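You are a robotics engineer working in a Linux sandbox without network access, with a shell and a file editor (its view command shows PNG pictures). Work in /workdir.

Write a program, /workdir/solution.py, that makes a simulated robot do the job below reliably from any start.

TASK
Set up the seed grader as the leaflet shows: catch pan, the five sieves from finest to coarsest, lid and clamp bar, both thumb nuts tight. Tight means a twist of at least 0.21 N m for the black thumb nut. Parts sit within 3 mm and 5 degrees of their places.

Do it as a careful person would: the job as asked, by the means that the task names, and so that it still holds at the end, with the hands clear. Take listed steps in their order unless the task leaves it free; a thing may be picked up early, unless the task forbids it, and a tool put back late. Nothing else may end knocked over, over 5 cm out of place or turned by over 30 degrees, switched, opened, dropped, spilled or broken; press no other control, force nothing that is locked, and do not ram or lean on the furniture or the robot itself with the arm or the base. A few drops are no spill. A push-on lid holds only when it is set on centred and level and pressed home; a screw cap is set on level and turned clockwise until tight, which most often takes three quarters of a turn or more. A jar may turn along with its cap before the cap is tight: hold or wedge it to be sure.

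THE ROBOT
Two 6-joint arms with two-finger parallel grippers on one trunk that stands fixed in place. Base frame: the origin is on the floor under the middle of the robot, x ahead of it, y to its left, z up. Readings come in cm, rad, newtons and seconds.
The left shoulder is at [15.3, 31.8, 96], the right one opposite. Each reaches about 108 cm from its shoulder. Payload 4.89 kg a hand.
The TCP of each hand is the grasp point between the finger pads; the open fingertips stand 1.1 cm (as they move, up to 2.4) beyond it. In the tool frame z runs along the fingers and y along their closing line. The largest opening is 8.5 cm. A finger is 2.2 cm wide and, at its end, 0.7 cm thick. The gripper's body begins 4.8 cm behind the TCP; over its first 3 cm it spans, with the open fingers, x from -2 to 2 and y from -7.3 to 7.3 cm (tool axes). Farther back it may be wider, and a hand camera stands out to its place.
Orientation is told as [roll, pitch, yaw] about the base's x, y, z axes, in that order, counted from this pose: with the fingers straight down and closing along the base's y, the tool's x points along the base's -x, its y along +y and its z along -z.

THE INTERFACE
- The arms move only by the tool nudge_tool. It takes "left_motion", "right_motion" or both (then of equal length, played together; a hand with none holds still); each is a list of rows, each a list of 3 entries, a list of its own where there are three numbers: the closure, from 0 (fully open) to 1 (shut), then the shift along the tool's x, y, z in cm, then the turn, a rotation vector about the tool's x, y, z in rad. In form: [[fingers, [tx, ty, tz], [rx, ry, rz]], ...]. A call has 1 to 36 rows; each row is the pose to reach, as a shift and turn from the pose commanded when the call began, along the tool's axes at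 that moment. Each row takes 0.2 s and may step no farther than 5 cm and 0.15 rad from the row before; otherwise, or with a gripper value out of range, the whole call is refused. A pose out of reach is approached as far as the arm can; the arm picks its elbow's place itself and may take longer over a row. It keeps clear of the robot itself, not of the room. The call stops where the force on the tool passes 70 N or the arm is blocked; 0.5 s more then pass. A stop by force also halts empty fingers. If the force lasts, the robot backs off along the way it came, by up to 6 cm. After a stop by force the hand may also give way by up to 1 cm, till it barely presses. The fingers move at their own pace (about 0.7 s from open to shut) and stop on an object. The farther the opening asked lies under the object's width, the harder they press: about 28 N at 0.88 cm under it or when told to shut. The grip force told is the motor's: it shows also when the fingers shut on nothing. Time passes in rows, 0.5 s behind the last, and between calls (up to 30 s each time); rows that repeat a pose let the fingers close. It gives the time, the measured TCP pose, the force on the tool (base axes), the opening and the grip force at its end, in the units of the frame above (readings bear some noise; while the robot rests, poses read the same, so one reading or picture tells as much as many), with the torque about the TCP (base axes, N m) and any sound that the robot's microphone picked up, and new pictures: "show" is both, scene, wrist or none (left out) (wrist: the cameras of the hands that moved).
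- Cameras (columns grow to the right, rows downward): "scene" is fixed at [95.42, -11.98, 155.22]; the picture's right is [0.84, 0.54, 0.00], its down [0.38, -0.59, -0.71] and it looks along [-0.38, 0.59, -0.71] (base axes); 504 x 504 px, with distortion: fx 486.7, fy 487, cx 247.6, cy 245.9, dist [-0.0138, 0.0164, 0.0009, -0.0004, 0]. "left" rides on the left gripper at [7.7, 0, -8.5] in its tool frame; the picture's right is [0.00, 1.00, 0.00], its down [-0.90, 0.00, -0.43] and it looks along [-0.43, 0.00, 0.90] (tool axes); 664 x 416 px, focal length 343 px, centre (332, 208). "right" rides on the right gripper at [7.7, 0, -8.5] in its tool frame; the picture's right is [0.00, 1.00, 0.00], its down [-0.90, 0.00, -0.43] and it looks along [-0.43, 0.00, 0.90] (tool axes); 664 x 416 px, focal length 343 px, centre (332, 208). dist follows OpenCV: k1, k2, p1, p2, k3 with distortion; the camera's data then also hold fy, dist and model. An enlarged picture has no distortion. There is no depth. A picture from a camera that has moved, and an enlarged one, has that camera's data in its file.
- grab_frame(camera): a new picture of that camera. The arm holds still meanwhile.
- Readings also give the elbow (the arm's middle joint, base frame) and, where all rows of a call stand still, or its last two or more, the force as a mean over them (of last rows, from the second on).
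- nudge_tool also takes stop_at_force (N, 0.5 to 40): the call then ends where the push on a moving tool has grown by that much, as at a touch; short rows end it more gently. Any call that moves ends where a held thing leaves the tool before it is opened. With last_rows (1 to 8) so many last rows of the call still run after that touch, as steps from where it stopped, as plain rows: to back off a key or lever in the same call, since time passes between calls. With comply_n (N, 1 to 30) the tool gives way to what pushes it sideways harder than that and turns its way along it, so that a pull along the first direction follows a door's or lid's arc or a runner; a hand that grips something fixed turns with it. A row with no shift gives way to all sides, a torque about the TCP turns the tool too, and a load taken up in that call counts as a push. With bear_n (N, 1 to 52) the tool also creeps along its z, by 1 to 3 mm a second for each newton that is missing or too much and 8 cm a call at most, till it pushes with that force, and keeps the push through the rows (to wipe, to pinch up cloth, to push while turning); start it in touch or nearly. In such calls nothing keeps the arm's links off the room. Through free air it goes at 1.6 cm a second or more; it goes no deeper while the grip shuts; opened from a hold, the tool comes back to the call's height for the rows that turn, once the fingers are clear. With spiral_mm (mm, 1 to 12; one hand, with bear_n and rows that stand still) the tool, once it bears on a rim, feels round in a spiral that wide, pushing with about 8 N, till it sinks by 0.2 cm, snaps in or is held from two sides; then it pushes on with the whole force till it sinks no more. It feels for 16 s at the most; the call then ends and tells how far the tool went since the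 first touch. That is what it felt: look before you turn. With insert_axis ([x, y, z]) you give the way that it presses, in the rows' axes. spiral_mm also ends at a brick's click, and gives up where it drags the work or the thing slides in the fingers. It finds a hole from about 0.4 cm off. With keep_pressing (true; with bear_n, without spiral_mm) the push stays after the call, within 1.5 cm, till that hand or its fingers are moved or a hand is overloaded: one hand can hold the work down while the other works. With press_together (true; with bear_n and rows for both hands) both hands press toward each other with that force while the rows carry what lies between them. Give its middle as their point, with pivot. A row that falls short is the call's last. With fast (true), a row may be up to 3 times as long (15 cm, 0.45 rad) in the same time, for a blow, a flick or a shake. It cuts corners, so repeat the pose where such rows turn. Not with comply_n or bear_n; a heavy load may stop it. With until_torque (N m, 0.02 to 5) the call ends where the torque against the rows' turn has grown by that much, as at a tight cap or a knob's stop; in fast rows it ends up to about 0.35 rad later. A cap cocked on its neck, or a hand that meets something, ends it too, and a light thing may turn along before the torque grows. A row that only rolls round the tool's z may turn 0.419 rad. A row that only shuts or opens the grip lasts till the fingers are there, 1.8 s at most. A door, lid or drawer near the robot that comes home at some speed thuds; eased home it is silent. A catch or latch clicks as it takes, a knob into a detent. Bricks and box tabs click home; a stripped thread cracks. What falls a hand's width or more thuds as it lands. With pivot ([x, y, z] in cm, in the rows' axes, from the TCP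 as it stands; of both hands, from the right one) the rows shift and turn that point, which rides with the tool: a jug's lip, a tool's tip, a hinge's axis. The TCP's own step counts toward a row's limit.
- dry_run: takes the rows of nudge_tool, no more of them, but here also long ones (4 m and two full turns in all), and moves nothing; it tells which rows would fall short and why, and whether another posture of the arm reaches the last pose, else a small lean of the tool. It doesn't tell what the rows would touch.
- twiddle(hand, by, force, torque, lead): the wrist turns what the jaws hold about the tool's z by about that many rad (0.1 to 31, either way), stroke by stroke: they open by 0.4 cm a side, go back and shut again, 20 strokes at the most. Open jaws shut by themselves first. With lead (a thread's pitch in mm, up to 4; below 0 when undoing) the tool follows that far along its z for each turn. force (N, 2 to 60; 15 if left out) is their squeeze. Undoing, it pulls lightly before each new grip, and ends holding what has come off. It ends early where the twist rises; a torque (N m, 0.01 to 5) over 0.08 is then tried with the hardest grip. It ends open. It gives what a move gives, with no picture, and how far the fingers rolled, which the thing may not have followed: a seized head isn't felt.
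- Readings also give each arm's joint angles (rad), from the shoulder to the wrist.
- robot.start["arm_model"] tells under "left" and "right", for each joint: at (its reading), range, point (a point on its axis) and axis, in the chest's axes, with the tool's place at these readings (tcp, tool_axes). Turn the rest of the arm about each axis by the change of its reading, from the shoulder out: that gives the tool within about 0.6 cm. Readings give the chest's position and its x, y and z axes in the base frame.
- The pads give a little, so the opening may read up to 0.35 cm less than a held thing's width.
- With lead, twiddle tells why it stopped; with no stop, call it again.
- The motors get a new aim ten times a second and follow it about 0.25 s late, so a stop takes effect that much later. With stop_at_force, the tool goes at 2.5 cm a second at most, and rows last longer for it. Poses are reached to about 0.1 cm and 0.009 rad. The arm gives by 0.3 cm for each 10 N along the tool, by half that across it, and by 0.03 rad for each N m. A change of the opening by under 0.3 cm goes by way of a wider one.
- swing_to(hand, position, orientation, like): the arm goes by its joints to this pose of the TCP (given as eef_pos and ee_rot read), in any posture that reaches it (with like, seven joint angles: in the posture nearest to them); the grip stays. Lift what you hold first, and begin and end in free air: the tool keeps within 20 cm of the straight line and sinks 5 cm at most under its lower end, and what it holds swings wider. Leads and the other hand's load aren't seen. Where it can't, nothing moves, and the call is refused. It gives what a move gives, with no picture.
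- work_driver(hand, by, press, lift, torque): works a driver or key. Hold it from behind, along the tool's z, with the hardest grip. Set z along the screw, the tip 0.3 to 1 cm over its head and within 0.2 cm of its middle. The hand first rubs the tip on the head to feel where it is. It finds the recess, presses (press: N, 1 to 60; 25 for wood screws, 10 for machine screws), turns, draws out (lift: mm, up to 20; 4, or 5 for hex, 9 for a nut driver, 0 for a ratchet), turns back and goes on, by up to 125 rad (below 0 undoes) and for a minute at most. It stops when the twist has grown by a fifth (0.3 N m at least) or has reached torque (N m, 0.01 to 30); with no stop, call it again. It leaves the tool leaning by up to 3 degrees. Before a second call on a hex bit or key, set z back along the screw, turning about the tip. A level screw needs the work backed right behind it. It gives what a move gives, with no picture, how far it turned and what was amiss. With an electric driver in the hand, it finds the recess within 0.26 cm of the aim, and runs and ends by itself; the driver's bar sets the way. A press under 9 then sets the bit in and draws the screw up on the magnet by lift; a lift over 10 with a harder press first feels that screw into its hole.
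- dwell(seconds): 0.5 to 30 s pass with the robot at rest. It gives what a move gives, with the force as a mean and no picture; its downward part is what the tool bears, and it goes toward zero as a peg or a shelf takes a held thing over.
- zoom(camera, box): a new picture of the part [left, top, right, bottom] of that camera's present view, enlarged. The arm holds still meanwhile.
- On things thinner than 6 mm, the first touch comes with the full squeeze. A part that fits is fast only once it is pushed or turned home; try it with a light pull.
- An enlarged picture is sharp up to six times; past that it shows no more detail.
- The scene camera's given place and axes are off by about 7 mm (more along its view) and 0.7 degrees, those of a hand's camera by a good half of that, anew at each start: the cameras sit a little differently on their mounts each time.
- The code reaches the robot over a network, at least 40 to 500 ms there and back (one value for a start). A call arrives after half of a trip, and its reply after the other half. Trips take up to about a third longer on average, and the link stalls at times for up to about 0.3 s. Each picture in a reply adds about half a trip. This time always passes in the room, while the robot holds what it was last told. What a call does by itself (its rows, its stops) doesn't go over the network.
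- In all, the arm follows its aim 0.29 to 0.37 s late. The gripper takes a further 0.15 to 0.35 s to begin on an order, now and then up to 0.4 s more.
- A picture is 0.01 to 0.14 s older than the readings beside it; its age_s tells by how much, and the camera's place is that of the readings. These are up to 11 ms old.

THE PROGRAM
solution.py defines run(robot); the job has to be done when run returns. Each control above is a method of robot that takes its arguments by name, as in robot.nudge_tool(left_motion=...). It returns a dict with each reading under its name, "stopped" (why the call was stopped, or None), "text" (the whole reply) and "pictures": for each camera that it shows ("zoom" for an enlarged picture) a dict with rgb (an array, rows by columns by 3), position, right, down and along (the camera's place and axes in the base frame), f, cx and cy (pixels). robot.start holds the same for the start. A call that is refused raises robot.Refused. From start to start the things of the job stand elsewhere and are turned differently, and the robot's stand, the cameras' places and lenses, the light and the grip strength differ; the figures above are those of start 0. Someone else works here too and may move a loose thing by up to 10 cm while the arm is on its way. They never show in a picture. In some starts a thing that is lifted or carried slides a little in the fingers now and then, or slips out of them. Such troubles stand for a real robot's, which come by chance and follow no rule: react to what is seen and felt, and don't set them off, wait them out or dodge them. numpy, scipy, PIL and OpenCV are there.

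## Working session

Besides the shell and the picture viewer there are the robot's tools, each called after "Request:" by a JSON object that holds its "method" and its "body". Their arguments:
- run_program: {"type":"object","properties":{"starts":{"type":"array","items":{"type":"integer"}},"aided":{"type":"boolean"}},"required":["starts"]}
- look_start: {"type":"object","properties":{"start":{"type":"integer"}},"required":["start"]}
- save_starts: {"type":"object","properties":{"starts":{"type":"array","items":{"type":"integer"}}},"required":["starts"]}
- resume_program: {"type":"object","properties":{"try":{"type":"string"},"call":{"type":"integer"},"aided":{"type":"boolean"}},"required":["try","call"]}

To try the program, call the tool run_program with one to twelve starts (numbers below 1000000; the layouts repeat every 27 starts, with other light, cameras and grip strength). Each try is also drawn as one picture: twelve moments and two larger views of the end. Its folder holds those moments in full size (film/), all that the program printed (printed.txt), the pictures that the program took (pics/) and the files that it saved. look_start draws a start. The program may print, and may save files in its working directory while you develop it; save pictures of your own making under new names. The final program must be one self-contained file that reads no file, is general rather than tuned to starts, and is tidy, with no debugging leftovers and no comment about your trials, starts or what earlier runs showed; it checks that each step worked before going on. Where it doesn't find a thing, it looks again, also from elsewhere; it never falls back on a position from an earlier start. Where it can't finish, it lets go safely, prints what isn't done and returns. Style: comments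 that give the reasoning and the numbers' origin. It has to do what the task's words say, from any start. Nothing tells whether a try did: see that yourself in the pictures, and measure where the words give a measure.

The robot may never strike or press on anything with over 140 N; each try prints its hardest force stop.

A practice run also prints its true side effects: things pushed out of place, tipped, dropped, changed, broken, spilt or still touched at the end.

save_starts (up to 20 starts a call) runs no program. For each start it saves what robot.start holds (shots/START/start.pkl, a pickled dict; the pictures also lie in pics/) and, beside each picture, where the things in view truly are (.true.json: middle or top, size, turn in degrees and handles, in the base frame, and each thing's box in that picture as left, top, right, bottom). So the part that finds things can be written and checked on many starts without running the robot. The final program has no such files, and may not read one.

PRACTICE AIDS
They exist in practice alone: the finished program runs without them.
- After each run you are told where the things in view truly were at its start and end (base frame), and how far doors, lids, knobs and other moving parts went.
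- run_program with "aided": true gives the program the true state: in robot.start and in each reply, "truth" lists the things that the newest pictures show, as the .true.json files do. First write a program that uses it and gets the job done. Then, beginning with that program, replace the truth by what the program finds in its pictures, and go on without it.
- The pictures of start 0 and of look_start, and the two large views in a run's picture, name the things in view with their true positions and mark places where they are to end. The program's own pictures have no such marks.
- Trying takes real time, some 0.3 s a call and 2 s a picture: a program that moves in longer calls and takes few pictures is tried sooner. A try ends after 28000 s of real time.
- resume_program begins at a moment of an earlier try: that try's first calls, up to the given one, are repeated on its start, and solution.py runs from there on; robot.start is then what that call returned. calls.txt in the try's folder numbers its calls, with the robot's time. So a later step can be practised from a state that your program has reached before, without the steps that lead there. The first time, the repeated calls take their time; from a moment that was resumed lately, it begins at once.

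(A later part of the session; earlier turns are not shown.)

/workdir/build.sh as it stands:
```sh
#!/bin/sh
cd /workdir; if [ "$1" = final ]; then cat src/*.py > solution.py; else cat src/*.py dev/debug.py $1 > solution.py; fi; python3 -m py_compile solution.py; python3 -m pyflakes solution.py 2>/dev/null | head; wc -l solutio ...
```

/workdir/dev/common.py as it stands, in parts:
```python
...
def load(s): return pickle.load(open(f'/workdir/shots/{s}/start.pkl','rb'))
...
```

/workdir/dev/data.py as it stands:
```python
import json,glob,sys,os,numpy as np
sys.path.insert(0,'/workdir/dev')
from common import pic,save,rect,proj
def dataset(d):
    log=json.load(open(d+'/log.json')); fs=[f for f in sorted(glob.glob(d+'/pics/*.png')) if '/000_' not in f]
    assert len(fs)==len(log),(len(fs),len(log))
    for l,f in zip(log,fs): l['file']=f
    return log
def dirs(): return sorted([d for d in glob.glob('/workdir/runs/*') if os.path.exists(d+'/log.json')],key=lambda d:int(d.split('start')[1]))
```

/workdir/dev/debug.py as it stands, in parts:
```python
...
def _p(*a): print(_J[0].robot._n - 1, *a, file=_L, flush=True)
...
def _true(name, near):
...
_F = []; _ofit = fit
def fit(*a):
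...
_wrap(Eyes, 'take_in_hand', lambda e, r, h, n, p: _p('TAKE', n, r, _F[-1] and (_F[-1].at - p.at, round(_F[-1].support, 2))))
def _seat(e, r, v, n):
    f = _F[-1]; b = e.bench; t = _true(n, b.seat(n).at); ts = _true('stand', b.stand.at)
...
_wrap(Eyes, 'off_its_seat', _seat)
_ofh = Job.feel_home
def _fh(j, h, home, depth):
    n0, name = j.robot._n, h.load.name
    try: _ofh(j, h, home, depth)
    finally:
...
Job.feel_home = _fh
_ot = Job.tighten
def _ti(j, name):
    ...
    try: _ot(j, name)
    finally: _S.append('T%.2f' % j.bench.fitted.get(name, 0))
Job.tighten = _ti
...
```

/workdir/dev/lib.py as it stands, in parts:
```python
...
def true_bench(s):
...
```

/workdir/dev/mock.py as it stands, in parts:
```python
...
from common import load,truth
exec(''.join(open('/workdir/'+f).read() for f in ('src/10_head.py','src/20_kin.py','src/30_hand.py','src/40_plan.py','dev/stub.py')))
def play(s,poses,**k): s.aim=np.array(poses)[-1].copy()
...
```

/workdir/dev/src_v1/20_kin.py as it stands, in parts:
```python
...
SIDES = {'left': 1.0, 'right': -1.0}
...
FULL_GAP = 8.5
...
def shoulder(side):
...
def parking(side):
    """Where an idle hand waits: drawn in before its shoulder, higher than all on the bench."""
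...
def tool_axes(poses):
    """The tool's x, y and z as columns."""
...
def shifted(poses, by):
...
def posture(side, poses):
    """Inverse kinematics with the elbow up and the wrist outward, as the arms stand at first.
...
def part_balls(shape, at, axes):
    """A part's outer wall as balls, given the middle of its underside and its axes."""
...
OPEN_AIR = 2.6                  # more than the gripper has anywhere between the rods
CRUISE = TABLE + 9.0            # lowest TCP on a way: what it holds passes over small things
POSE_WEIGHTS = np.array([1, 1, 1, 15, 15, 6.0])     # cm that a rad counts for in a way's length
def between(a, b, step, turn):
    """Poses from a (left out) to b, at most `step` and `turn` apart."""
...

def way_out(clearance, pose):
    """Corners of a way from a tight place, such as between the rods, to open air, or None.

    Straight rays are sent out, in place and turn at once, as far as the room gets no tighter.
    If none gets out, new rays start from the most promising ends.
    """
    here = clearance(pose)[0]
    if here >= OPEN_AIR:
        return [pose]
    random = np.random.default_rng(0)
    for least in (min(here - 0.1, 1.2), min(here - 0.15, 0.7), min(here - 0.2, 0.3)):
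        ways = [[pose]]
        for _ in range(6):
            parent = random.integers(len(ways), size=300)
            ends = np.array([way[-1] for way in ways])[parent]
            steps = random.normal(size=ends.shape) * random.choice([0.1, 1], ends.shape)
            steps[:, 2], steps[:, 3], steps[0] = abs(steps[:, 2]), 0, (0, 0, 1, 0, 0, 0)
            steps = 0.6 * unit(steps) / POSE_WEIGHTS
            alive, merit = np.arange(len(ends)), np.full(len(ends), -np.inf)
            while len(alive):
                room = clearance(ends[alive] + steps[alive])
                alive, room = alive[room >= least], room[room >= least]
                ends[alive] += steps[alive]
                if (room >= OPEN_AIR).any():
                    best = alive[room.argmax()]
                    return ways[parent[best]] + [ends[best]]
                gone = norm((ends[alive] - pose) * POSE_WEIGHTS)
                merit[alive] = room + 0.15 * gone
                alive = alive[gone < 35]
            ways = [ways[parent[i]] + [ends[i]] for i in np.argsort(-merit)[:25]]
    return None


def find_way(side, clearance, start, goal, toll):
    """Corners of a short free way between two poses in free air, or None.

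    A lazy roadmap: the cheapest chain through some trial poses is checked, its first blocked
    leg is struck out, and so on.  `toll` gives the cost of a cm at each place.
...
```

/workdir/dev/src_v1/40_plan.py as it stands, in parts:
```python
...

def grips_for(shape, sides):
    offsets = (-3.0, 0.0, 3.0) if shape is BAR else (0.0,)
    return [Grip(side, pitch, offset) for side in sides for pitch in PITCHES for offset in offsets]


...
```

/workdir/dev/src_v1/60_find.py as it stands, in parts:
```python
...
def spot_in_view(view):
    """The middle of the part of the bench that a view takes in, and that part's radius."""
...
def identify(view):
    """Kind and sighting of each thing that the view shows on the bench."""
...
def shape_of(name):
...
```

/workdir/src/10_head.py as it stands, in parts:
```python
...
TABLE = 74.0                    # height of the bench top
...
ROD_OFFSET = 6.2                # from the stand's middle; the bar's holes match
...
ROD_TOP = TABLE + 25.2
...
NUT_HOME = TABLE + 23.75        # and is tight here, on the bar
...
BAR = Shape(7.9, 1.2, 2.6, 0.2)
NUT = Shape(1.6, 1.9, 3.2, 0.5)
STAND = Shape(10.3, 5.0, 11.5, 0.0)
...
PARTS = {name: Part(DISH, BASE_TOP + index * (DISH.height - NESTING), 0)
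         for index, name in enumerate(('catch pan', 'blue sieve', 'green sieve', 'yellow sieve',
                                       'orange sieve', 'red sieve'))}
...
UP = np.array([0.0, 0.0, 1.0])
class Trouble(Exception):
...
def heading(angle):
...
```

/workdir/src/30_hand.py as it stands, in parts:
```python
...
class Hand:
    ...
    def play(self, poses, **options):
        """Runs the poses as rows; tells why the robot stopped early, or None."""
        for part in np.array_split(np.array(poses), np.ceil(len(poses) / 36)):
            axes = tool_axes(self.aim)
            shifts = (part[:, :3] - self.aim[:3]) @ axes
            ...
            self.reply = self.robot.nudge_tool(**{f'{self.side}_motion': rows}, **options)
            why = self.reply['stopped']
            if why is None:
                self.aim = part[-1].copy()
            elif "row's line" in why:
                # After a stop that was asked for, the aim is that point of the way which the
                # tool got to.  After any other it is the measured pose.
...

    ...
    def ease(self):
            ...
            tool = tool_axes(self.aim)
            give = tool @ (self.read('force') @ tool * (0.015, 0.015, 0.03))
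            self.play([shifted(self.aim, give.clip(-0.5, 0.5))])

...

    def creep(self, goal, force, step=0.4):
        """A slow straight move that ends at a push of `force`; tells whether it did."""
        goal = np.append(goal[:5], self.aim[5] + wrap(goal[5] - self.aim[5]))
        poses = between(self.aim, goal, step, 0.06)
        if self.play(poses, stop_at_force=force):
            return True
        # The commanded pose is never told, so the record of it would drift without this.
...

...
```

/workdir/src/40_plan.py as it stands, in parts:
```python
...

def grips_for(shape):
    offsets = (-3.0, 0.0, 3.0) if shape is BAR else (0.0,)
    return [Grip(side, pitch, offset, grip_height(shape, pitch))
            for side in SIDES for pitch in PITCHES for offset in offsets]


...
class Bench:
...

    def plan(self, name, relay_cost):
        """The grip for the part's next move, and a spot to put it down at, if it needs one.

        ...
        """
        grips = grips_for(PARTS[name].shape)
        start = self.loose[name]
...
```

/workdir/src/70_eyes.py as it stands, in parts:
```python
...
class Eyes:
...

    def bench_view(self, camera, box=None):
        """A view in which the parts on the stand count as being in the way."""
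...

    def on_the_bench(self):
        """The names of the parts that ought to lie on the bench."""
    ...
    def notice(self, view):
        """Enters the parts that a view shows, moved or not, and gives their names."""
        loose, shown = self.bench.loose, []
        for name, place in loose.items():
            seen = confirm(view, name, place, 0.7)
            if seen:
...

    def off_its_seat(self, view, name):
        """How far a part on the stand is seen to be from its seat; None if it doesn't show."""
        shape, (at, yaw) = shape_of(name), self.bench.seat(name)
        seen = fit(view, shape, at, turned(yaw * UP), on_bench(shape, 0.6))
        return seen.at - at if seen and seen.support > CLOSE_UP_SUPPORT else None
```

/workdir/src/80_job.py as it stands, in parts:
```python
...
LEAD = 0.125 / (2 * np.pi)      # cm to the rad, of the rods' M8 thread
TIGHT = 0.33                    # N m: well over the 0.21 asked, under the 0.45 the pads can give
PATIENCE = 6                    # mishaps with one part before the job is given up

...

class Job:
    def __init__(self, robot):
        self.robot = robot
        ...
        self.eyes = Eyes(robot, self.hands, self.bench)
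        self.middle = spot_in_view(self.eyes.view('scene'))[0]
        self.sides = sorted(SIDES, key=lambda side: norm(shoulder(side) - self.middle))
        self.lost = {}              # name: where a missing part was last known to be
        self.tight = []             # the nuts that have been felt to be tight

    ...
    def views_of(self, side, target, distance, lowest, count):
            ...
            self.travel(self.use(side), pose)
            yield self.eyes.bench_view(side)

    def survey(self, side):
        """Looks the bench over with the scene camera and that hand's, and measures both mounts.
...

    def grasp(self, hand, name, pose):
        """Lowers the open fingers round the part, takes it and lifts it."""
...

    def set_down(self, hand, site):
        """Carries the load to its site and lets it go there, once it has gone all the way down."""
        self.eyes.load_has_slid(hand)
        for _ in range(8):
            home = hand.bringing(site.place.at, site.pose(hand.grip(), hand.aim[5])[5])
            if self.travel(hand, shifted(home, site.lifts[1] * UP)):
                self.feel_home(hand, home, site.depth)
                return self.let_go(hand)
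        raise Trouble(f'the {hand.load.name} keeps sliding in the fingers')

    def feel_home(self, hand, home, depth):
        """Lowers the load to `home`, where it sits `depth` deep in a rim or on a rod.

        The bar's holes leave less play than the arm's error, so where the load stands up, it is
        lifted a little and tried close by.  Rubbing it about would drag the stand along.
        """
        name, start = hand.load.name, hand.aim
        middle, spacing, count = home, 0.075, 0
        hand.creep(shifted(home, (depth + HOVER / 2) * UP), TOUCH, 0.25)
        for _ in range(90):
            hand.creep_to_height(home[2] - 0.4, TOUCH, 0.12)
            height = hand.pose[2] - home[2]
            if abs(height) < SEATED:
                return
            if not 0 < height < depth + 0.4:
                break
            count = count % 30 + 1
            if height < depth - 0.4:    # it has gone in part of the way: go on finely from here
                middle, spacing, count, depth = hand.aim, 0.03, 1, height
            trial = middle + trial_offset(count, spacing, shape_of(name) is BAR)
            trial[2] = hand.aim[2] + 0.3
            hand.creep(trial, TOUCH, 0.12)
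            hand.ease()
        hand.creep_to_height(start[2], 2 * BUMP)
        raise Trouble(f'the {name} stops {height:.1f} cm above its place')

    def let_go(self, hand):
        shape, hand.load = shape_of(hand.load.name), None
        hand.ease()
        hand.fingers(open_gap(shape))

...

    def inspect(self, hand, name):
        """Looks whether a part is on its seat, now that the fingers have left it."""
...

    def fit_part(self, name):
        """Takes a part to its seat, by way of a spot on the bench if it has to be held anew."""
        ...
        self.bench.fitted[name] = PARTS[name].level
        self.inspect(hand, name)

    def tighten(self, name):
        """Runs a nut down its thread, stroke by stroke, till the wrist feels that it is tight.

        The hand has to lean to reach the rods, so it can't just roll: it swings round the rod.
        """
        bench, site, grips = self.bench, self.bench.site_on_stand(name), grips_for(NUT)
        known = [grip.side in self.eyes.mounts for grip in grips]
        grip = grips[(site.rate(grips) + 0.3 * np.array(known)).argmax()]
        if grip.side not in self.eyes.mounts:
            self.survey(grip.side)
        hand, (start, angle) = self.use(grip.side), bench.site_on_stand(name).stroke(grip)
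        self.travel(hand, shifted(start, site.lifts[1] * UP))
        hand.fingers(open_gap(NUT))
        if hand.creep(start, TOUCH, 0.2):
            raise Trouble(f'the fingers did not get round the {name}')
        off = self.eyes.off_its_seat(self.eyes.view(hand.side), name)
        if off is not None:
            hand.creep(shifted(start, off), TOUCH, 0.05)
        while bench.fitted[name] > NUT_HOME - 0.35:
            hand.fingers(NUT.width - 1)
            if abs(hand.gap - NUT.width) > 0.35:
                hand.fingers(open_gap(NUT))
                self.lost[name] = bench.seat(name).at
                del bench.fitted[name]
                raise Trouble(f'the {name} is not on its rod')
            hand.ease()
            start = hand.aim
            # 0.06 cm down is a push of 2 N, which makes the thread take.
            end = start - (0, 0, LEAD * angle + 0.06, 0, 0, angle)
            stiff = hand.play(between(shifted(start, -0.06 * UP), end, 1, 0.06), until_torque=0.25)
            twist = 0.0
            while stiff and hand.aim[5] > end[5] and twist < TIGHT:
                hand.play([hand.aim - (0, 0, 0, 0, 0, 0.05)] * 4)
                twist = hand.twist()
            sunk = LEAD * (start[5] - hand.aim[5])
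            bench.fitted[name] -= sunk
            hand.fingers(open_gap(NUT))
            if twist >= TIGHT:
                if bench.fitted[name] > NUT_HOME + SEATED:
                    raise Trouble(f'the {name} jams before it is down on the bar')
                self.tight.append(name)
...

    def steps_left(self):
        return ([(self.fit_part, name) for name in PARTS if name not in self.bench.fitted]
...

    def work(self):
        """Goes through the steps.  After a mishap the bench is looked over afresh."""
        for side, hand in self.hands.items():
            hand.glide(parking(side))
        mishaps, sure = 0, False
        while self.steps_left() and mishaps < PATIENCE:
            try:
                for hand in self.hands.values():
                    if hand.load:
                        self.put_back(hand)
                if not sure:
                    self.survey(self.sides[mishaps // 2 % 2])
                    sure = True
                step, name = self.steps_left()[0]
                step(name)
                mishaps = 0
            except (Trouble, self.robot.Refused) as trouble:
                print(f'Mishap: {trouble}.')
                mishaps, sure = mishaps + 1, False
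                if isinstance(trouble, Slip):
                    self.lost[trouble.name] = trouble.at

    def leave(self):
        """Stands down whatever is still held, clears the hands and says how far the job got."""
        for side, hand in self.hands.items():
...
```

```bash
cd /workdir && cp -r src dev/src_v2 && python3 - <<'EOF'
import re
def sub(path, old, new):
    s = open(path).read()
    assert s.count(old) == 1, (path, old, s.count(old))
    open(path, 'w').write(s.replace(old, new))
def subrange(path, start, end, new):
    s = open(path).read()
    assert s.count(start) == 1, (path, start, s.count(start))
    i = s.index(start); j = s.index(end, i) if end else len(s)
    open(path, 'w').write(s[:i] + new + s[j:])
open('dev/ed.py','w').write('''def sub(path, old, new):
    s = open(path).read()
    assert s.count(old) == 1, (path, old, s.count(old))
    open(path, 'w').write(s.replace(old, new))
def subrange(path, start, end, new):
    s = open(path).read()
    assert s.count(start) == 1, (path, start, s.count(start))
    i = s.index(start); j = s.index(end, i) if end else len(s)
    open(path, 'w').write(s[:i] + new + s[j:])
''')

subrange('src/20_kin.py', 'def way_out(', 'def find_way(', '''def way_out(clearance, pose):
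    """Corners of a way from a tight place, such as between the rods, to open air, or None.

    Straight rays are sent out, in place and turn at once, as far as they keep a given clearance
    or at least get no tighter.  If none gets out, longer ones start from the most promising ends.
    """
    here = clearance(pose)[0]
    if here >= OPEN_AIR:
        return [pose]
    random = np.random.default_rng(0)
    plain = shifted(np.zeros(6), [UP, *heading(np.arange(36) * np.pi / 18)])
    for least in (1.2, 0.8, 0.5, 0.3, 0.15):
        ways, widest = [[pose]], np.array([here])
        for length in (12, 22, 32, 35, 35, 35):
            parent = random.integers(len(ways), size=300)
            ends, widest = np.array([way[-1] for way in ways])[parent], widest[parent]
            steps = random.normal(size=ends.shape) * random.choice([0.1, 1], ends.shape)
            steps[:, 2], steps[:, 3], steps[:len(plain)] = abs(steps[:, 2]), 0, plain
            steps = 0.6 * unit(steps) / POSE_WEIGHTS
            alive, merit = np.arange(len(ends)), np.full(len(ends), -np.inf)
            while len(alive):
                room = clearance(ends[alive] + steps[alive])
                passable = room >= np.clip(widest[alive] - 0.1, -2, least)
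                alive, room = alive[passable], room[passable]
                ends[alive] += steps[alive]
                if (room >= OPEN_AIR).any():
                    best = alive[room.argmax()]
                    return ways[parent[best]] + [ends[best]]
                gone = norm((ends[alive] - pose) * POSE_WEIGHTS)
                merit[alive], widest[alive] = room + 0.15 * gone, np.maximum(widest[alive], room)
                alive = alive[gone < length]
            best = np.argsort(-merit)[:25]
            ways, widest = [ways[parent[i]] + [ends[i]] for i in best], widest[best]
    return None


''')

p='src/30_hand.py'
sub(p, '''            why = self.reply['stopped']
            if why is None:
''', '''            why = self.reply['stopped']
            if why is None and norm((self.pose - part[-1]) * POSE_WEIGHTS) > 2:
                why = 'short of its goal'
            if why is None:
''')
sub(p, "give = tool @ (self.read('force') @ tool", "give = tool @ (self.read('mean force') @ tool")
sub(p, '''        goal = np.append(goal[:5], self.aim[5] + wrap(goal[5] - self.aim[5]))
        poses = between(self.aim, goal, step, 0.06)
        if self.play(poses, stop_at_force=force):
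''', '''        if self.play(between(self.aim, goal, step, turn), stop_at_force=force):
''')
sub(p, 'def creep(self, goal, force, step=0.4):', 'def creep(self, goal, force, step=0.4, turn=0.06):')

p='src/40_plan.py'
sub(p, 'def grips_for(shape):', 'def grips_for(shape, sides):')
sub(p, 'for side in SIDES for pitch in PITCHES', 'for side in sides for pitch in PITCHES')
sub(p, 'def plan(self, name, relay_cost):', 'def plan(self, name, sides, relay_cost):')
sub(p, 'grips = grips_for(PARTS[name].shape)', 'grips = grips_for(PARTS[name].shape, sides)')

p='src/70_eyes.py'
subrange(p, '    def bench_view(', '    def on_the_bench(', '''    def hide_stack(self, view):
        """Counts the parts on the stand among what blocks the view."""
        seats = {name: self.bench.seat(name) for name in self.bench.fitted}
        view.hide([part_balls(shape_of(name), at, turned(yaw * UP))
                   for name, (at, yaw) in seats.items()])

    def scene_views(self):
        """The scene in four overlapping enlargements, which are sharper and undistorted."""
        height, width = self.robot.start['pictures']['scene']['rgb'].shape[:2]
        return [self.view('scene', [x * width // 9, y * height // 9,
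                                    (x + 5) * width // 9, (y + 5) * height // 9])
                for x in (0, 4) for y in (0, 4)]

''')
sub(p, '''        loose, shown = self.bench.loose, []
''', '''        loose, shown = self.bench.loose, []
        self.hide_stack(view)
''')
subrange(p, '    def off_its_seat(', None, '''    def off_its_seat(self, view, name):
        """How far a part on the stand is seen to be from its seat; None if it doesn't show.

        The stand isn't fixed, so its place is checked in the same picture.  Once the stack hides
        it, the bar on its rods tells where it is.
        """
        bench = self.bench

        def sighting(shape, place):
            seen = fit(view, shape, place.at, turned(place.yaw * UP), on_bench(shape, 0.7))
            return place_of(seen) if seen and seen.support > CLOSE_UP_SUPPORT else None

        part = sighting(shape_of(name), bench.seat(name))
        if 'clamp bar' in bench.fitted:
            stand, doubt = sighting(BAR, bench.seat('clamp bar')), 0.25
        else:
            self.hide_stack(view)
            stand, doubt = sighting(STAND, bench.stand), 0.2
        if stand and (norm((stand.at - bench.stand.at)[:2])
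                      + ROD_OFFSET * abs(wrap(stand.yaw - bench.stand.yaw))) > doubt:
            bench.stand = Place(np.append(stand.at[:2], TABLE), stand.yaw)
        return part and norm(part.at - bench.seat(name).at)
''')

p='src/80_job.py'
sub(p, '''TIGHT = 0.33                    # N m: well over the 0.21 asked, under the 0.45 the pads can give
''', '''TIGHT = 0.21                    # N m, as the task asks
CHATTER = 0.11                  # N m by which the wrist's readings scatter on a tight nut
''')
sub(p, '''        self.middle = spot_in_view(self.eyes.view('scene'))[0]
        self.sides = sorted(SIDES, key=lambda side: norm(shoulder(side) - self.middle))
''', '''        self.sides = []             # the hands whose cameras have been measured well
''')
sub(p, '            yield self.eyes.bench_view(side)\n', '            yield self.eyes.view(side)\n')
subrange(p, '    def survey(', '    def grasp(', '''    def views_round(self, target, distance, lowest, count):
        """Views of a place from several sides, by the nearer hand and then by the other."""
        for side in sorted(self.sides, key=lambda side: norm(self.hands[side].aim[:3] - target)):
            yield from self.views_of(side, target, distance, lowest, count)

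    def survey(self):
        """Looks the bench over with all cameras, finds the things and measures the mounts.

        Views from far and near and from all sides tell a shifted camera from a turned one.  A
        hand that can't get near the stand lacks them, and is left out of the work.
        """
        bench, views, found = self.bench, [], []

        def look(more):
            count = len(views)
            for view in more:
                views.append(view)
                found.extend(identify(view))
            stands = best_agreed([seen for what, seen in found if what == 'stand'])
            if stands:
                bench.stand = place_of(stands[0])
            return len(views) - count

        self.park()
        middle = spot_in_view(self.eyes.view('scene'))[0]
        look(self.eyes.scene_views())
        self.sides = []
        for side in sorted(SIDES, key=lambda side: norm(shoulder(side) - middle)):
            self.hands[side].fingers(FULL_GAP)
            middle = bench.stand.at if bench.stand else middle
            ahead = unit(middle * (1, 1, 0))
            for way in (1, -1):
                target = middle - 8 * ahead + way * 18 * SIDES[side] * np.cross(UP, ahead)
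                look(self.views_of(side, target, 48, ROD_TOP + 10, 1))
            if bench.stand and look(self.views_of(side, bench.stand.at + 19 * UP, 21,
                                                  ROD_TOP + 6, 3)):
                self.sides.append(side)
        if not self.sides or 'stand' not in dict(found):
            raise Trouble('the stand is nowhere to be seen within reach')
        self.eyes.take_stock(views, found)

    def look_again(self):
        """Looks what has become of the things after a mishap."""
        self.park()
        for view in self.eyes.scene_views():
            self.eyes.notice(view)
        if self.bench.fitted:
            self.inspect(list(self.bench.fitted)[-1])

    def search(self, name):
        """Looks for a part round where it was last, then over the whole bench."""
        def views():
            if name in self.lost:
                yield from self.views_round(np.append(self.lost[name][:2], TABLE), 32,
                                            CRUISE + 6, 3)
            self.park()
            yield from self.eyes.scene_views()
            for target in self.bench.stand.at + 25 * heading(np.arange(7) * 2 * np.pi / 7):
                yield from self.views_round(target, 42, ROD_TOP + 6, 1)

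        if not any(name in self.eyes.notice(view) for view in views()):
            raise Trouble(f'the {name} is nowhere to be seen')

    def approach(self, name, relay_cost):
        """Brings a hand over the part, once more if it finds that the part has been moved."""
        bench = self.bench
        for _ in range(6):
            if name not in bench.loose:
                self.search(name)
            grip, spot = bench.plan(name, self.sides, relay_cost)
            hand, place = self.use(grip.side), bench.loose[name]
            site = bench.site_on_bench(name, spot) if spot else bench.site_on_stand(name)
            pose = bench.site_on_bench(name, place).pose(grip, site.pose(grip, hand.aim[5])[5])
            self.travel(hand, shifted(pose, LOOK_LIFT * UP))
            hand.fingers(open_gap(site.shape))
            if name not in self.eyes.notice(self.eyes.view(hand.side)):
                self.lost[name] = bench.loose.pop(name).at
            elif norm(bench.loose[name].at - place.at) < 0.7:
                return hand, spot, bench.site_on_bench(name, bench.loose[name]).pose(grip, pose[5])
        raise Trouble(f'the {name} is never where it was last seen')

''')
subrange(p, '    def set_down(', '    def let_go(', '''    def set_down(self, hand, site):
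        """Carries the load to its site and lets it go there, once it has gone all the way down."""
        for _ in range(10):
            self.eyes.load_has_slid(hand)
            home = hand.bringing(site.place.at, site.pose(hand.grip(), hand.aim[5])[5])
            if (self.travel(hand, shifted(home, site.lifts[1] * UP))
                    and self.feel_home(hand, home, site.depth)):
                return self.let_go(hand)
        raise Trouble(f'the {hand.load.name} keeps sliding in the fingers')

    def feel_home(self, hand, home, depth):
        """Lowers the load to `home`, where it sits `depth` deep in a rim or on a rod.

        The bar's holes leave less play than the arm's error, so where the load stands up, it is
        lifted a little and tried close by.  Rubbing it about would drag the stand along.  If it
        has slid in the fingers meanwhile, it is taken up again, and the answer is False.
        """
        name, start = hand.load.name, hand.aim
        middle, spacing, count = home, 0.075, 0
        hand.creep(shifted(home, (depth + HOVER / 2) * UP), TOUCH, 0.25)
        for _ in range(90):
            hand.creep_to_height(home[2] - 0.4, TOUCH, 0.12)
            height = hand.pose[2] - home[2]
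            if abs(height) < SEATED:
                return True
            if self.eyes.load_has_slid(hand):
                hand.creep_to_height(start[2], 2 * BUMP)
                return False
            if not 0 < height < depth + 0.4:
                break
            count = count % 20 + 1
            if height < depth - 0.4:    # it has gone in part of the way: go on finely from here
                middle, spacing, count, depth = hand.aim, 0.025, 1, height
            trial = middle + trial_offset(count, spacing, shape_of(name) is BAR)
            trial[2] = hand.aim[2] + 0.3
            hand.creep(trial, TOUCH, 0.12)
            # Where the rods push back, the middle lies that way, by as much as the arm gives.
            middle = middle + (*0.02 * hand.read('force')[:2], 0, 0, 0, 0.03 * hand.twist())
            hand.ease()
        hand.creep_to_height(start[2], 2 * BUMP)
        raise Trouble(f'the {name} stops {height:.1f} cm above its place')

''')
subrange(p, '    def inspect(', '    def fit_part(', '''    def inspect(self, name):
        """Looks whether a part is on its seat, now that the fingers have left it."""
        bench = self.bench
        for view in self.views_round(bench.seat(name).at, 21, ROD_TOP + 6, 4):
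            if self.eyes.off_its_seat(view, name) is not None:
                return
        self.miss(name)

    def miss(self, name):
        self.lost[name] = self.bench.seat(name).at
        del self.bench.fitted[name]
        self.tight.discard(name)
        raise Trouble(f'the {name} is not where it was put')

''')
sub(p, '''        self.inspect(hand, name)

    def tighten''', '''        self.inspect(name)

    def tighten''')
sub(p, "self.tight = []             #", "self.tight = set()          #")
subrange(p, '    def tighten(', '    def steps_left(', '''    def tighten(self, name):
        """Runs a nut down its thread, stroke by stroke, till the wrist feels that it is tight.

        The hand has to lean to reach the rods, so it can't just roll: it swings round the rod.
        """
        bench, site = self.bench, self.bench.site_on_stand(name)
        grips = grips_for(NUT, self.sides)
        grip = grips[site.rate(grips).argmax()]
        hand, (start, angle), twists = self.use(grip.side), site.stroke(grip), []
        self.travel(hand, shifted(start, site.lifts[1] * UP))
        hand.fingers(open_gap(NUT))
        while bench.fitted[name] > NUT_HOME - 0.35 and len(twists) < 60:
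            if hand.creep(start, BUMP, 0.2, 0.12):
                raise Trouble(f'the open fingers touched something at the {name}')
            hand.fingers(0)
            if abs(hand.gap - NUT.width) > 0.35:
                hand.fingers(open_gap(NUT))
                self.miss(name)
            hand.ease()
            # 0.06 cm down is a push of 2 N, which makes the thread take.
            held, begin = hand.pose, np.append(hand.aim[:2], start[2:]) - (0, 0, 0.06, 0, 0, 0)
            end = begin - (0, 0, LEAD * angle, 0, 0, angle)
            stiff = hand.play(between(begin, end, 1, 0.1), until_torque=0.25)
            sunk, axis = LEAD * (held[5] - hand.pose[5]), axis_of_turn(held, hand.pose)
            bench.fitted[name] -= sunk
            start = np.array([*axis, start[2] - sunk, *start[3:]])
            # The twist builds up over half a radian, and can only be read at rest.
            for _ in range(min(int((hand.aim[5] - end[5]) / 0.05), 12) if stiff else 0):
                if not surely_tight(twists):
                    hand.play([hand.aim - (0, 0, 0, 0, 0, 0.05)] * 4)
                    twists.append(hand.twist())
            hand.fingers(open_gap(NUT))
            if surely_tight(twists):
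                if bench.fitted[name] > NUT_HOME + SEATED:
                    raise Trouble(f'the {name} jams before it is down on the bar')
                self.tight.add(name)
                return self.inspect(name)
        raise Trouble(f'the {name} does not get tight')

''')
sub(p, '''class Job:
''', '''def axis_of_turn(before, after):
    """The point (x, y) about which the hand has swung from one pose to the other.

    A nut gripped off its middle leads the hand round its rod.  A short swing says little about
    that; the 0.3 then keeps the answer near the hand.
    """
    swing = np.exp(1j * (after[5] - before[5]))
    arm = complex(*(after - before)[:2]) * np.conj(swing - 1) / (abs(swing - 1) ** 2 + 0.3)
    return after[:2] - ((arm * swing).real, (arm * swing).imag)


def surely_tight(twists):
    """Whether the mean of the last twists tops what is asked by more than chance would give."""
    return any(len(twists) >= count
               and np.mean(twists[-count:]) > TIGHT + 2.2 * CHATTER / np.sqrt(count)
               for count in (6, 12, 24))


class Job:
''')
subrange(p, '    def work(', '    def leave(', '''    def work(self):
        """Goes through the steps.  After a mishap the bench is looked over afresh."""
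        for side, hand in self.hands.items():
            hand.glide(parking(side))
        mishaps = 0
        while self.steps_left() and mishaps < PATIENCE:
            try:
                for hand in self.hands.values():
                    if hand.load:
                        self.put_back(hand)
                if not self.eyes.mounts or (mishaps == 3 and not self.bench.fitted):
                    self.survey()
                elif mishaps:
                    self.look_again()
                step, name = self.steps_left()[0]
                step(name)
                mishaps = 0
            except (Trouble, self.robot.Refused) as trouble:
                print(f'Mishap: {trouble}.')
                mishaps += 1
                if isinstance(trouble, Slip):
                    self.lost[trouble.name] = trouble.at

''')

p='dev/debug.py'
subrange(p, 'def _seat(', "_ofh = Job.feel_home", '''_oseat = Eyes.off_its_seat
def _seat(e, v, n):
    b = e.bench; old = b.stand; _F.clear(); r = _oseat(e, v, n); f, s = _F[-2:]
    t = _true(n, b.seat(n).at); ts = _true('stand', b.stand.at)
    if b.stand is not old: _S.append('stand%.2f' % norm(b.stand.at - old.at))
    _p('SEAT', n, r and round(r, 2), f and (f.at - b.seat(n).at, round(f.support, 2)), 'true', t and np.array(t['centre']) - b.seat(n).at - shape_of(n).height / 2 * UP, t and t['tilt'],
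       'stand', s and ((s.at - old.at)[:2], np.degrees(wrap(place_of(s).yaw - old.yaw)).round(1), round(s.support, 2)), 'true', ts and (np.array(ts['centre'][:2]) - old.at[:2], round(wrap(ts['yaw'] - np.degrees(old.yaw), 180), 1)))
    return r
Eyes.off_its_seat = _seat
''')
sub(p, "    try: _ofh(j, h, home, depth)", "    try: return _ofh(j, h, home, depth)")
sub(p, "_ot = Job.tighten", """_ost = surely_tight
def surely_tight(t): _T['tw'] = t; return _ost(t)
_ot = Job.tighten""")
sub(p, "_S.append('T%.2f' % j.bench.fitted.get(name, 0))", "_S.append('T%.2f/%d' % (j.bench.fitted.get(name, 0), len(_T.get('tw', [])))); _p('TWISTS', np.array(_T.get('tw', [])))")
EOF
./build.sh; cat dev/t_plan.py; cat dev/mock.py | head -60; cat dev/stub.py | head -60
```

```text
1794 solution.py
from lib import *
import sys
starts=[int(a) for a in sys.argv[1:]] or range(27)
for s in starts:
    T={}
    for f in glob.glob(f'/workdir/shots/{s}/pics/*.true.json'):
        j=json.load(open(f))
        for t in (j if isinstance(j,list) else j['things']): T[(t['name'],tuple(t['centre']))]=t
    P=things(list(T.values())); b=Bench(); b.stand=P.pop('stand'); b.loose=P; b.widen_area()
    out=[]
    for n in PARTS:
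        g=grips_for(PARTS[n].shape); r=b.site_on_stand(n).rate(g); k=r.argmax()
        out.append('%s%d:%.2f'%(g[k].side[0],round(np.degrees(g[k].pitch)),r[k]))
        b.loose.pop(n,None); b.fitted[n]=PARTS[n].level
    for n in NUTS:
        g=grips_for(NUT); S=b.site_on_stand(n); r=S.rate(g); k=r.argmax()
        out.append('T%s%d:%d'%(g[k].side[0],round(np.degrees(g[k].pitch)),np.degrees(S.stroke(g[k])[1]))); b.fitted[n]=NUT_HOME
    print(s,*out,flush=True)
import sys; sys.path.insert(0,'/workdir/dev')
from common import load,truth
exec(''.join(open('/workdir/'+f).read() for f in ('src/10_head.py','src/20_kin.py','src/30_hand.py','src/40_plan.py','dev/stub.py')))
def play(s,poses,**k): s.aim=np.array(poses)[-1].copy()
Hand.play=play
class R: pass
for s in map(int,sys.argv[1:]):
    r=R(); r.start=load(s); J=Job(r,truth(s)); J.notes=[]; t=time.time()
    try:
        for n in PARTS:
            h,g,q,a=J.fetch(n); h.aim=q.copy(); h.opening=open_gap(PARTS[n].shape); J.bench.fitted.append(n)
        J.travel(h,J.home[h.side])
    except Exception as e: print('FAIL',n,repr(e)[:300])
    print(s,'%.0fs'%(time.time()-t),' '.join('%s:%s%d%s%s%s(%.1f,%d)'%(x[0][:3],x[1],x[2],'o' if x[3] else '','>' if x[4] else '','/%d'%x[5] if x[5] else '',x[6],x[8]) for x in J.notes),flush=True)
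np.set_printoptions(precision=3,suppress=True,linewidth=160)
import time
def rep(h,tag=''):
    l=h.reply
    print(tag,'n',h.robot._n-1,'t',l['time_s'],h.pose,'err',(h.pose-h.aim)[:3],'F',h.read('force'),'T',h.read('wrist_torque'),'gap',h.gap,h.read('finger_force'),(l['stopped'] or '')[30:70],[x for x in l['text'].split('\n') if not x.startswith(('left_','right_','chest','time_s','left joints','right joints','stop','hardest'))])
def tr(h,name): print('    ',[(t['name'][:6],t['centre'],t['yaw'],t['tilt']) for t in h.reply.get('truth',[]) if name.split()[-1 if 'nut' in name else 0] in t['name']])
def zoom_at(robot,pic,P,half):
    d=np.asarray(P,float)-pic['position']; z=d@pic['along']
    u,v=pic['cx']+pic['f']*(d@pic['right'])/z,pic['cy']+pic['f']*(d@pic['down'])/z; h=half*pic['f']/z
    return robot.zoom(camera='scene',box=[int(max(0,u-h)),int(max(0,v-h)),int(min(504,u+h)),int(min(504,v+h))])
def bench_from_truth(T):
    b=Bench()
    for t in T:
        n=t['name']; p=Place(np.array([*t['centre'][:2],TABLE]),np.radians(t['yaw']))
        if 'lid' in n: n='lid'
        if 'nut' in n: n='second nut' if 'first nut' in b.loose or 'first nut' in b.fitted else 'first nut'
        if 'stand' in n: b.stand=p
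        elif n in PARTS:
            if t['foot_top_z'][0]<75: b.loose[n]=p
            else: b.fitted.append(n)
    b.area=cv2.convexHull(np.float32([p.at[:2] for p in [b.stand,*b.loose.values()]]))[:,0].astype(float)
    return b
class Job:
    def __init__(s,robot,T):
        s.robot=robot; s.hands={k:Hand(robot,k) for k in SIDES}; s.bench=bench_from_truth(T); s.home={}
        for k,h in s.hands.items():
            p=h.aim.copy(); p[:3]=shoulder(k)+42*unit((p[:3]-shoulder(k))*(1,1,0))+16*UP; s.home[k]=p
    def travel(s,h,goal,tool=None,without=()):
        r=s.bench.room(without); toll=s.bench.carrying_toll if tool is not None else (lambda p:np.ones(p.shape[:-1]))
        tool=gripper_balls(h.opening) if tool is None else tool
        cl=lambda p:r.clearance(h.side,p,tool); t=time.process_time()
        goal=goal.copy(); goal[5]=posture(h.side,goal).yaw[0]
        a=way_out(cl,h.aim); b=way_out(cl,goal); assert a and b,(cl(h.aim),cl(goal),a,b)
        way=a[1:]+find_way(h.side,cl,a[-1],b[-1],toll)+b[-2::-1]; s.log=[]
        for w in way:
            m=cl(np.vstack([h.aim,between(h.aim,w,1.5,.08)])).min(); s.log.append((round(m,2),round(norm((w-h.aim)[:3]))))
            if m>FREE-0.15: h.glide(w)
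            elif h.creep(w,8): rep(h,'BUMP')
    def use(s,side):
        for k,h in s.hands.items():
            if k!=side and norm(h.aim-s.home[k])>1: s.travel(h,s.home[k])
        return s.hands[side]
    def fetch(s,n,force=None):
        b=s.bench; sh=PARTS[n].shape
        for i in range(3):
            grip,spot=b.plan(n,0.25 if i==0 else 1.0) if force is None else (force,None); h=s.use(grip.side)
            site=b.site_on_stand(n) if spot is None else b.site_on_bench(n,spot); ang=0
            if site.screwed: q,ang=site.stroke(grip)
            else: q=site.pose(grip,h.aim[5])
            p=b.site_on_bench(n,b.loose[n]).pose(grip,q[5])
            s.travel(h,shifted(p,LOOK_LIFT*UP)); h.fingers(open_gap(sh))
            if h.creep(p,8): rep(h,'BUMP pick')
            h.fingers(sh.width-1); h.creep(shifted(p,LOOK_LIFT*UP),8); del b.loose[n]
            s.travel(h,shifted(q,site.lifts[1]*UP),load_balls(sh,grip))
            s.note=(n,grip.side[0],round(np.degrees(grip.pitch)),float(grip.offset),None if spot is None else spot.at[:2].round().tolist(),round(np.degrees(ang)),float(min(x[0] for x in s.log)),len(s.log),sum(x[1] for x in s.log)); s.notes.append(s.note)
            if spot is None: return h,grip,q,ang
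            h.creep(shifted(q,-.3*UP),4); h.fingers(open_gap(sh)); b.loose[n]=spot; h.creep(shifted(q,LOOK_LIFT*UP),8)
    notes=[]
```

```bash
cd /workdir && python3 - <<'EOF'
exec(open('dev/ed.py').read())
sub('src/30_hand.py', '''        for part in np.array_split(np.array(poses), np.ceil(len(poses) / 36)):
''', '''        # A call takes 36 rows, and a rotation vector flips at half a turn.
        calls = np.ceil(max(len(poses) / 36, abs(poses[-1][5] - self.aim[5]) / 2.8))
        for part in np.array_split(np.array(poses), calls):
''')
EOF
cat > dev/mock.py <<'EOF'
from lib import *
import sys,io,contextlib
from common import load
class Rf(Exception): pass
class R: Refused=Rf
def play(s,poses,**k):
    J=s.J; poses=np.array(poses); why=None
    st=np.diff(np.vstack([s.aim,poses]),axis=0)
    A=tool_axes(np.vstack([s.aim,poses])); rot=norm(Rotation.from_matrix(A[:-1].transpose(0,2,1)@A[1:]).as_rotvec()).max()
    assert norm(st[:,:3]).max()<5 and rot<0.15,(norm(st[:,:3]).max(),rot)
    a=posture(s.side,poses)
    if a.spare.min()<0.15 or abs(a.roll).max()>3.02: J.out.append('REACH(%.2f,%.2f)'%(a.spare.min(),abs(a.roll).max()))
    dt=0.7+(np.maximum(0.2,norm(st[:,:3])/2.5).sum() if 'stop_at_force' in k else 0.2*len(poses)); J.t+=dt
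    if s.load: J.top=max(J.top,poses[:,2].max()-s.grip().height); J.tl+=dt
    if 'until_torque' in k:
        n=J.steps_left()[0][1]
        if J.bench.fitted[n]<NUT_HOME+0.02: poses=poses[:2]; why='torque'
    s.aim=poses[-1].copy(); return why
Hand.play=play
Hand.pose=property(lambda s:s.aim.copy() if hasattr(s,'aim') else np.concatenate([s.read('eef_pos'),s.read('ee_rot')]))
Hand.gap=property(lambda s:3.2 if s.opening==0 else s.opening+1)
Hand.ease=lambda s:None
Hand.twist=lambda s:0.4
def fh(j,h,home,depth): h.creep(home,4,0.12); return True
Job.feel_home=fh
Eyes.view=lambda *a,**k:None
Eyes.notice=lambda e,v:list(e.bench.loose)
def tih(e,h,n,p): h.note_load(n,p.at,turned(h.aim[5]*UP)); return True
Eyes.take_in_hand=tih
Eyes.load_has_slid=lambda e,h:False
Eyes.off_its_seat=lambda e,v,n:0.0
for s in map(int,sys.argv[1:]):
    r=R(); r.start=load(s); J=Job(r); t=time.time(); J.t=J.tl=0; J.out=[]
    b=true_bench(s); b.widen_area(); J.bench=J.eyes.bench=b
    for k,h in J.hands.items(): h.J=J; h.glide(parking(k))
    J.sides=[k for k in SIDES if viewpoints(b.room(),k,b.stand.at+19*UP,21,ROD_TOP+6,3)]
    try:
        while J.steps_left():
            st,n=J.steps_left()[0]
            if st==J.fit_part and n not in b.loose: b.fitted[n]=PARTS[n].level; J.out.append('-'); continue
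            J.top=0; J.tl=0; st(n)
            if J.top: J.out.append('%s%.0f/%.0fs'%(n[:3],J.top-PARTS[n].level,J.tl))
        J.park()
    except Trouble as e: print('FAIL',n,repr(e)[:300])
    print(s,'cpu %.0f t %.0f'%(time.time()-t,J.t),*J.out,flush=True)
EOF
(timeout 560 python3 dev/mock.py 16 20 13 18 10 25 0 1 2 3 4 5 6 > dev/a.txt 2>&1 & timeout 560 python3 dev/mock.py 7 8 9 11 12 14 15 17 19 21 22 23 24 26 > dev/b.txt 2>&1; wait); cat dev/a.txt dev/b.txt
```

```text
16 cpu 4 t 1032 cat11/40s blu3/20s gre8/36s yel8/20s ora7/16s red5/16s lid7/19s cla6/18s fir4/17s sec4/16s
20 cpu 4 t 1026 cat11/42s blu10/19s gre3/23s yel7/18s ora6/40s red5/16s lid4/16s cla6/18s fir4/18s sec4/16s
13 cpu 5 t 1047 cat14/41s blu19/20s gre17/39s yel7/18s ora7/38s red6/17s lid5/19s cla6/18s fir4/16s sec4/15s
FAIL clamp bar Trouble('no hand can get at the clamp bar')
18 cpu 3 t 403 cat23/30s blu14/24s gre11/39s yel7/21s ora6/35s red5/16s lid4/16s
10 cpu 4 t 1033 cat22/27s blu14/23s gre20/40s yel6/20s ora6/34s red6/18s lid4/17s cla6/29s fir4/15s sec4/17s
25 cpu 5 t 983 cat13/23s blu16/26s gre17/44s yel8/19s ora8/39s red7/17s lid7/17s cla6/21s fir4/15s sec4/18s
0 cpu 4 t 853 cat23/22s blu16/38s gre15/23s yel13/22s ora2/19s red4/15s lid3/16s cla6/22s fir4/16s sec4/15s
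1 cpu 4 t 1038 cat20/48s blu13/27s gre14/40s yel7/19s ora12/18s red14/19s lid8/19s cla6/18s fir4/15s sec4/16s
2 cpu 4 t 884 REACH(-4.14,0.70) cat15/18s blu14/39s gre13/22s yel8/42s ora8/21s red6/17s lid5/18s cla6/18s fir4/16s sec4/14s
3 cpu 5 t 1003 cat22/40s blu20/26s gre18/42s yel15/25s ora7/35s red5/19s lid5/16s cla6/18s fir4/15s sec4/16s
4 cpu 6 t 996 cat20/44s blu18/20s gre17/39s yel15/23s ora7/40s red4/17s lid4/16s cla6/20s fir4/15s sec4/17s
5 cpu 5 t 896 cat23/27s blu21/23s gre19/43s yel9/20s ora2/20s red6/16s lid4/16s cla6/22s fir4/16s sec4/15s
6 cpu 5 t 973 cat22/18s blu14/23s gre14/39s yel15/23s ora6/35s red5/19s lid4/16s cla6/19s fir4/16s sec4/15s
FAIL second nut Trouble('no hand can get at the second nut')
7 cpu 5 t 501 cat14/36s blu14/24s gre14/40s yel15/23s ora6/35s red6/15s lid4/16s cla6/18s fir4/14s
8 cpu 4 t 950 cat22/18s blu15/20s gre14/39s yel14/24s ora13/39s red5/18s lid4/16s cla6/18s fir4/15s sec4/15s
9 cpu 4 t 986 cat15/25s blu14/22s gre17/42s yel14/25s ora8/21s red5/19s lid6/19s cla6/22s fir4/15s sec4/15s
11 cpu 5 t 1019 cat21/29s blu14/20s gre17/40s yel9/18s ora3/37s red10/22s lid5/19s cla6/18s fir4/15s sec4/15s
12 cpu 4 t 863 REACH(-0.24,1.54) cat22/18s blu14/21s gre17/24s yel15/41s ora3/20s red5/19s lid7/20s cla6/18s fir4/16s sec4/15s
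14 cpu 5 t 969 cat22/25s blu14/24s gre14/40s yel14/24s ora6/35s red6/17s lid4/16s cla6/21s fir4/15s sec4/16s
15 cpu 4 t 848 cat23/17s blu15/20s gre17/24s yel15/42s ora7/18s red6/18s lid5/16s cla6/18s fir4/15s sec4/16s
17 cpu 4 t 961 cat20/39s blu19/23s gre13/40s yel13/25s ora9/20s red4/16s lid4/19s cla6/18s fir4/17s sec4/15s
19 cpu 4 t 1072 cat25/45s blu14/23s gre14/38s yel7/19s ora7/38s red6/16s lid4/16s cla6/18s fir4/16s sec4/15s
21 cpu 5 t 897 REACH(-0.46,0.76) cat23/25s blu24/48s gre14/22s yel15/40s ora12/19s red10/19s lid7/18s cla6/18s fir4/15s sec4/15s
22 cpu 5 t 891 cat23/20s blu24/53s gre12/22s yel15/40s ora6/16s red6/17s lid5/17s cla6/22s fir4/16s sec4/18s
23 cpu 4 t 960 cat22/25s blu14/23s gre17/41s yel14/23s ora6/15s red5/20s lid4/18s cla6/19s fir4/15s sec6/18s
24 cpu 5 t 1052 cat21/44s blu20/24s gre14/42s yel15/23s ora7/36s red6/19s lid4/16s cla6/19s fir4/17s sec4/15s
26 cpu 5 t 1064 cat21/47s blu19/27s gre16/43s yel14/24s ora21/39s red5/18s lid5/16s cla6/30s fir4/15s sec4/16s
```

```bash
cd /workdir && cat > dev/t.py <<'EOF'
from lib import *
from common import load
for s,n in ((18,'clamp bar'),(7,'second nut')):
    b=true_bench(s); b.widen_area(); print(s,b.stand,{k:(p.at[:2],round(p.yaw,2)) for k,p in b.loose.items()})
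    for k in PARTS:
        if k==n: break
        b.loose.pop(k,None); b.fitted[k]=PARTS[k].level
    g=grips_for(shape_of(n),SIDES)
    here=b.site_on_bench(n,b.loose[n]).rate(g); there=b.site_on_stand(n).rate(g)
    print('here',[(x.side[0],round(np.degrees(x.pitch)),x.offset,round(h,2)) for x,h in zip(g,here) if h>0 and x.offset==0])
    print('there',[(x.side[0],round(np.degrees(x.pitch)),x.offset,round(h,2)) for x,h in zip(g,there) if h>0 and x.offset==0])
    print(sorted({tuple(p.at[:2].round().tolist()) for p in b.free_spots(n)}))
for s in (2,12,21):
    st=load(s)
    for k in SIDES:
        p=np.r_[st[k+'_eef_pos'],st[k+'_ee_rot']]; print(s,k,p,posture(k,p).spare,st[k+'_joint angles'])
EOF
python3 dev/t.py | sed 's/np.float64//g; s/array//g'
```

```text
18 Place(at=([90. , -5.9, 74. ]), yaw=(-1.6406094968746698)) {'yellow sieve': (([ 96.3, -43.2]), (0.86)), 'first nut': (([ 72.9, -39.8]), (2.98)), 'blue sieve': (([ 94.5, -27.9]), (-2.76)), 'second nut': (([ 75.1, -19.7]), (-2.27)), 'red sieve': (([72.4, -8.5]), (0.47)), 'clamp bar': (([80.5, -7. ]), (-1.57)), 'lid': (([68.7,  5.8]), (-2.37)), 'orange sieve': (([95.2, 10.7]), (-0.94)), 'catch pan': (([73.8, 20.2]), (-2.39)), 'green sieve': (([86.8, 24.9]), (-3.04))}
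here []
there [('r', -30, 0.0, (1.21)), ('r', -25, 0.0, (1.05)), ('r', 25, 0.0, (1.04)), ('r', 30, 0.0, (1.21)), ('r', 35, 0.0, (1.37)), ('r', 40, 0.0, (1.37)), ('r', 45, 0.0, (1.36)), ('r', 50, 0.0, (1.34))]
[(73.0, -5.0), (73.0, -0.0), (73.0, 5.0), (75.0, 10.0), (78.0, 14.0), (83.0, 16.0), (85.0, -31.0), (86.0, 20.0), (88.0, -35.0), (88.0, -27.0), (88.0, 15.0), (91.0, -31.0), (92.0, -38.0), (93.0, -26.0)]
7 Place(at=([87.2, -7.1, 74. ]), yaw=(-1.4835298641951802)) {'yellow sieve': (([ 75.4, -29.9]), (-0.96)), 'blue sieve': (([ 94.2, -24.6]), (-1.12)), 'first nut': (([ 82.1, -20.8]), (1.95)), 'red sieve': (([ 65.6, -17.5]), (1.8)), 'clamp bar': (([ 74.6, -10.1]), (-1.41)), 'second nut': (([97.4, -2.9]), (-3.0)), 'lid': (([62.4, -0.6]), (0.73)), 'catch pan': (([81.6, 10.1]), (1.34)), 'green sieve': (([94.4, 22.1]), (0.61)), 'orange sieve': (([77.6, 26. ]), (-0.09))}
here []
there [('l', -30, 0.0, (1.42)), ('l', -25, 0.0, (1.43)), ('l', -20, 0.0, (1.45)), ('l', -16, 0.0, (1.46)), ('l', -14, 0.0, (1.32)), ('l', -12, 0.0, (1.16)), ('l', 12, 0.0, (1.04)), ('l', 14, 0.0, (1.19)), ('l', 16, 0.0, (1.34)), ('l', 20, 0.0, (1.41)), ('l', 25, 0.0, (1.4)), ('l', 30, 0.0, (1.39)), ('l', 35, 0.0, (1.38)), ('l', 40, 0.0, (1.37)), ('l', 45, 0.0, (1.36)), ('l', 50, 0.0, (1.34)), ('r', -30, 0.0, (1.42)), ('r', -25, 0.0, (1.43)), ('r', -20, 0.0, (1.45)), ('r', -16, 0.0, (1.46)), ('r', -14, 0.0, (1.46)), ('r', -12, 0.0, (1.31)), ('r', -10, 0.0, (1.15)), ('r', 10, 0.0, (1.05)), ('r', 12, 0.0, (1.2)), ('r', 14, 0.0, (1.34)), ('r', 16, 0.0, (1.42)), ('r', 20, 0.0, (1.41)), ('r', 25, 0.0, (1.4)), ('r', 30, 0.0, (1.39)), ('r', 35, 0.0, (1.38)), ('r', 40, 0.0, (1.37)), ('r', 45, 0.0, (1.36)), ('r', 50, 0.0, (1.35))]
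[(68.0, -2.0), (69.0, -7.0), (70.0, -15.0), (73.0, -2.0), (74.0, -12.0), (74.0, -7.0), (74.0, 3.0), (75.0, -17.0), (76.0, -22.0), (77.0, 7.0), (81.0, -23.0), (82.0, 8.0), (87.0, 8.0), (90.0, 12.0)]
2 left [ 35.62  50.   105.62   0.     0.     0.  ] [-4.4] [-0.716, -0.531, 0.0, 2.173, 1.642, 1.571, -0.716]
2 right [ 47.15   5.2  110.43   0.     0.     0.  ] [17.59] [0.639, 0.286, 0.0, 1.339, 1.625, 1.571, 0.637]
12 left [ 20.67  92.24 103.33   0.     0.     0.  ] [18.59] [-1.545, 0.07, 0.0, 1.782, 1.852, 1.571, -1.545]
12 right [ 55.69   6.59 104.28   0.     0.     0.  ] [15.09] [0.579, 0.471, 0.0, 1.237, 1.71, 1.571, 0.579]
21 left [ 37.99  54.26 100.81   0.     0.     0.  ] [-0.49] [-0.768, -0.394, 0.0, 2.229, 1.836, 1.571, -0.768]
21 right [ 46.98   6.36 111.23   0.     0.     0.  ] [16.48] [0.654, 0.305, 0.0, 1.293, 1.599, 1.571, 0.654]
```

```bash
cd /workdir && cat > dev/t.py <<'EOF'
from lib import *
for s in range(27):
    b=true_bench(s); b.widen_area(); out=[]
    sides=[k for k in SIDES if viewpoints(b.room(),k,b.stand.at+19*UP,21,ROD_TOP+6,3)]
    def best(n):
        g=grips_for(shape_of(n),sides); r=b.site_on_bench(n,b.loose[n]).rate(g); k=r.argmax()
        return r[k],'%s%d/%d:%.2f'%(g[k].side[0],round(np.degrees(g[k].pitch)),g[k].offset,r[k])
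    early={n:best(n) for n in PARTS}
    for n in PARTS:
        late=best(n)
        if late[0]<0.95: out.append((n,early[n][1],late[1],((b.loose[n].at-b.stand.at)@turned(b.stand.yaw*UP))[:2].round(1).tolist()))
        b.loose.pop(n); b.fitted[n]=PARTS[n].level
    print(s,out)
EOF
python3 dev/t.py | sed 's/np.float64//g; s/array//g'
```

```text
0 []
1 []
2 []
3 []
4 []
5 []
6 []
7 [('second nut', 'r-25/0:0.29', 'l-30/0:-1.00', [-3.3, 10.5])]
8 []
9 []
10 []
11 []
12 []
13 []
14 []
15 []
16 []
17 []
18 [('clamp bar', 'l-30/-3:-1.00', 'l-30/-3:-1.00', [1.8, -9.4])]
19 []
20 []
21 []
22 []
23 [('second nut', 'r40/0:1.01', 'r45/0:0.91', [-1.4, 13.6])]
24 []
25 []
26 []
```

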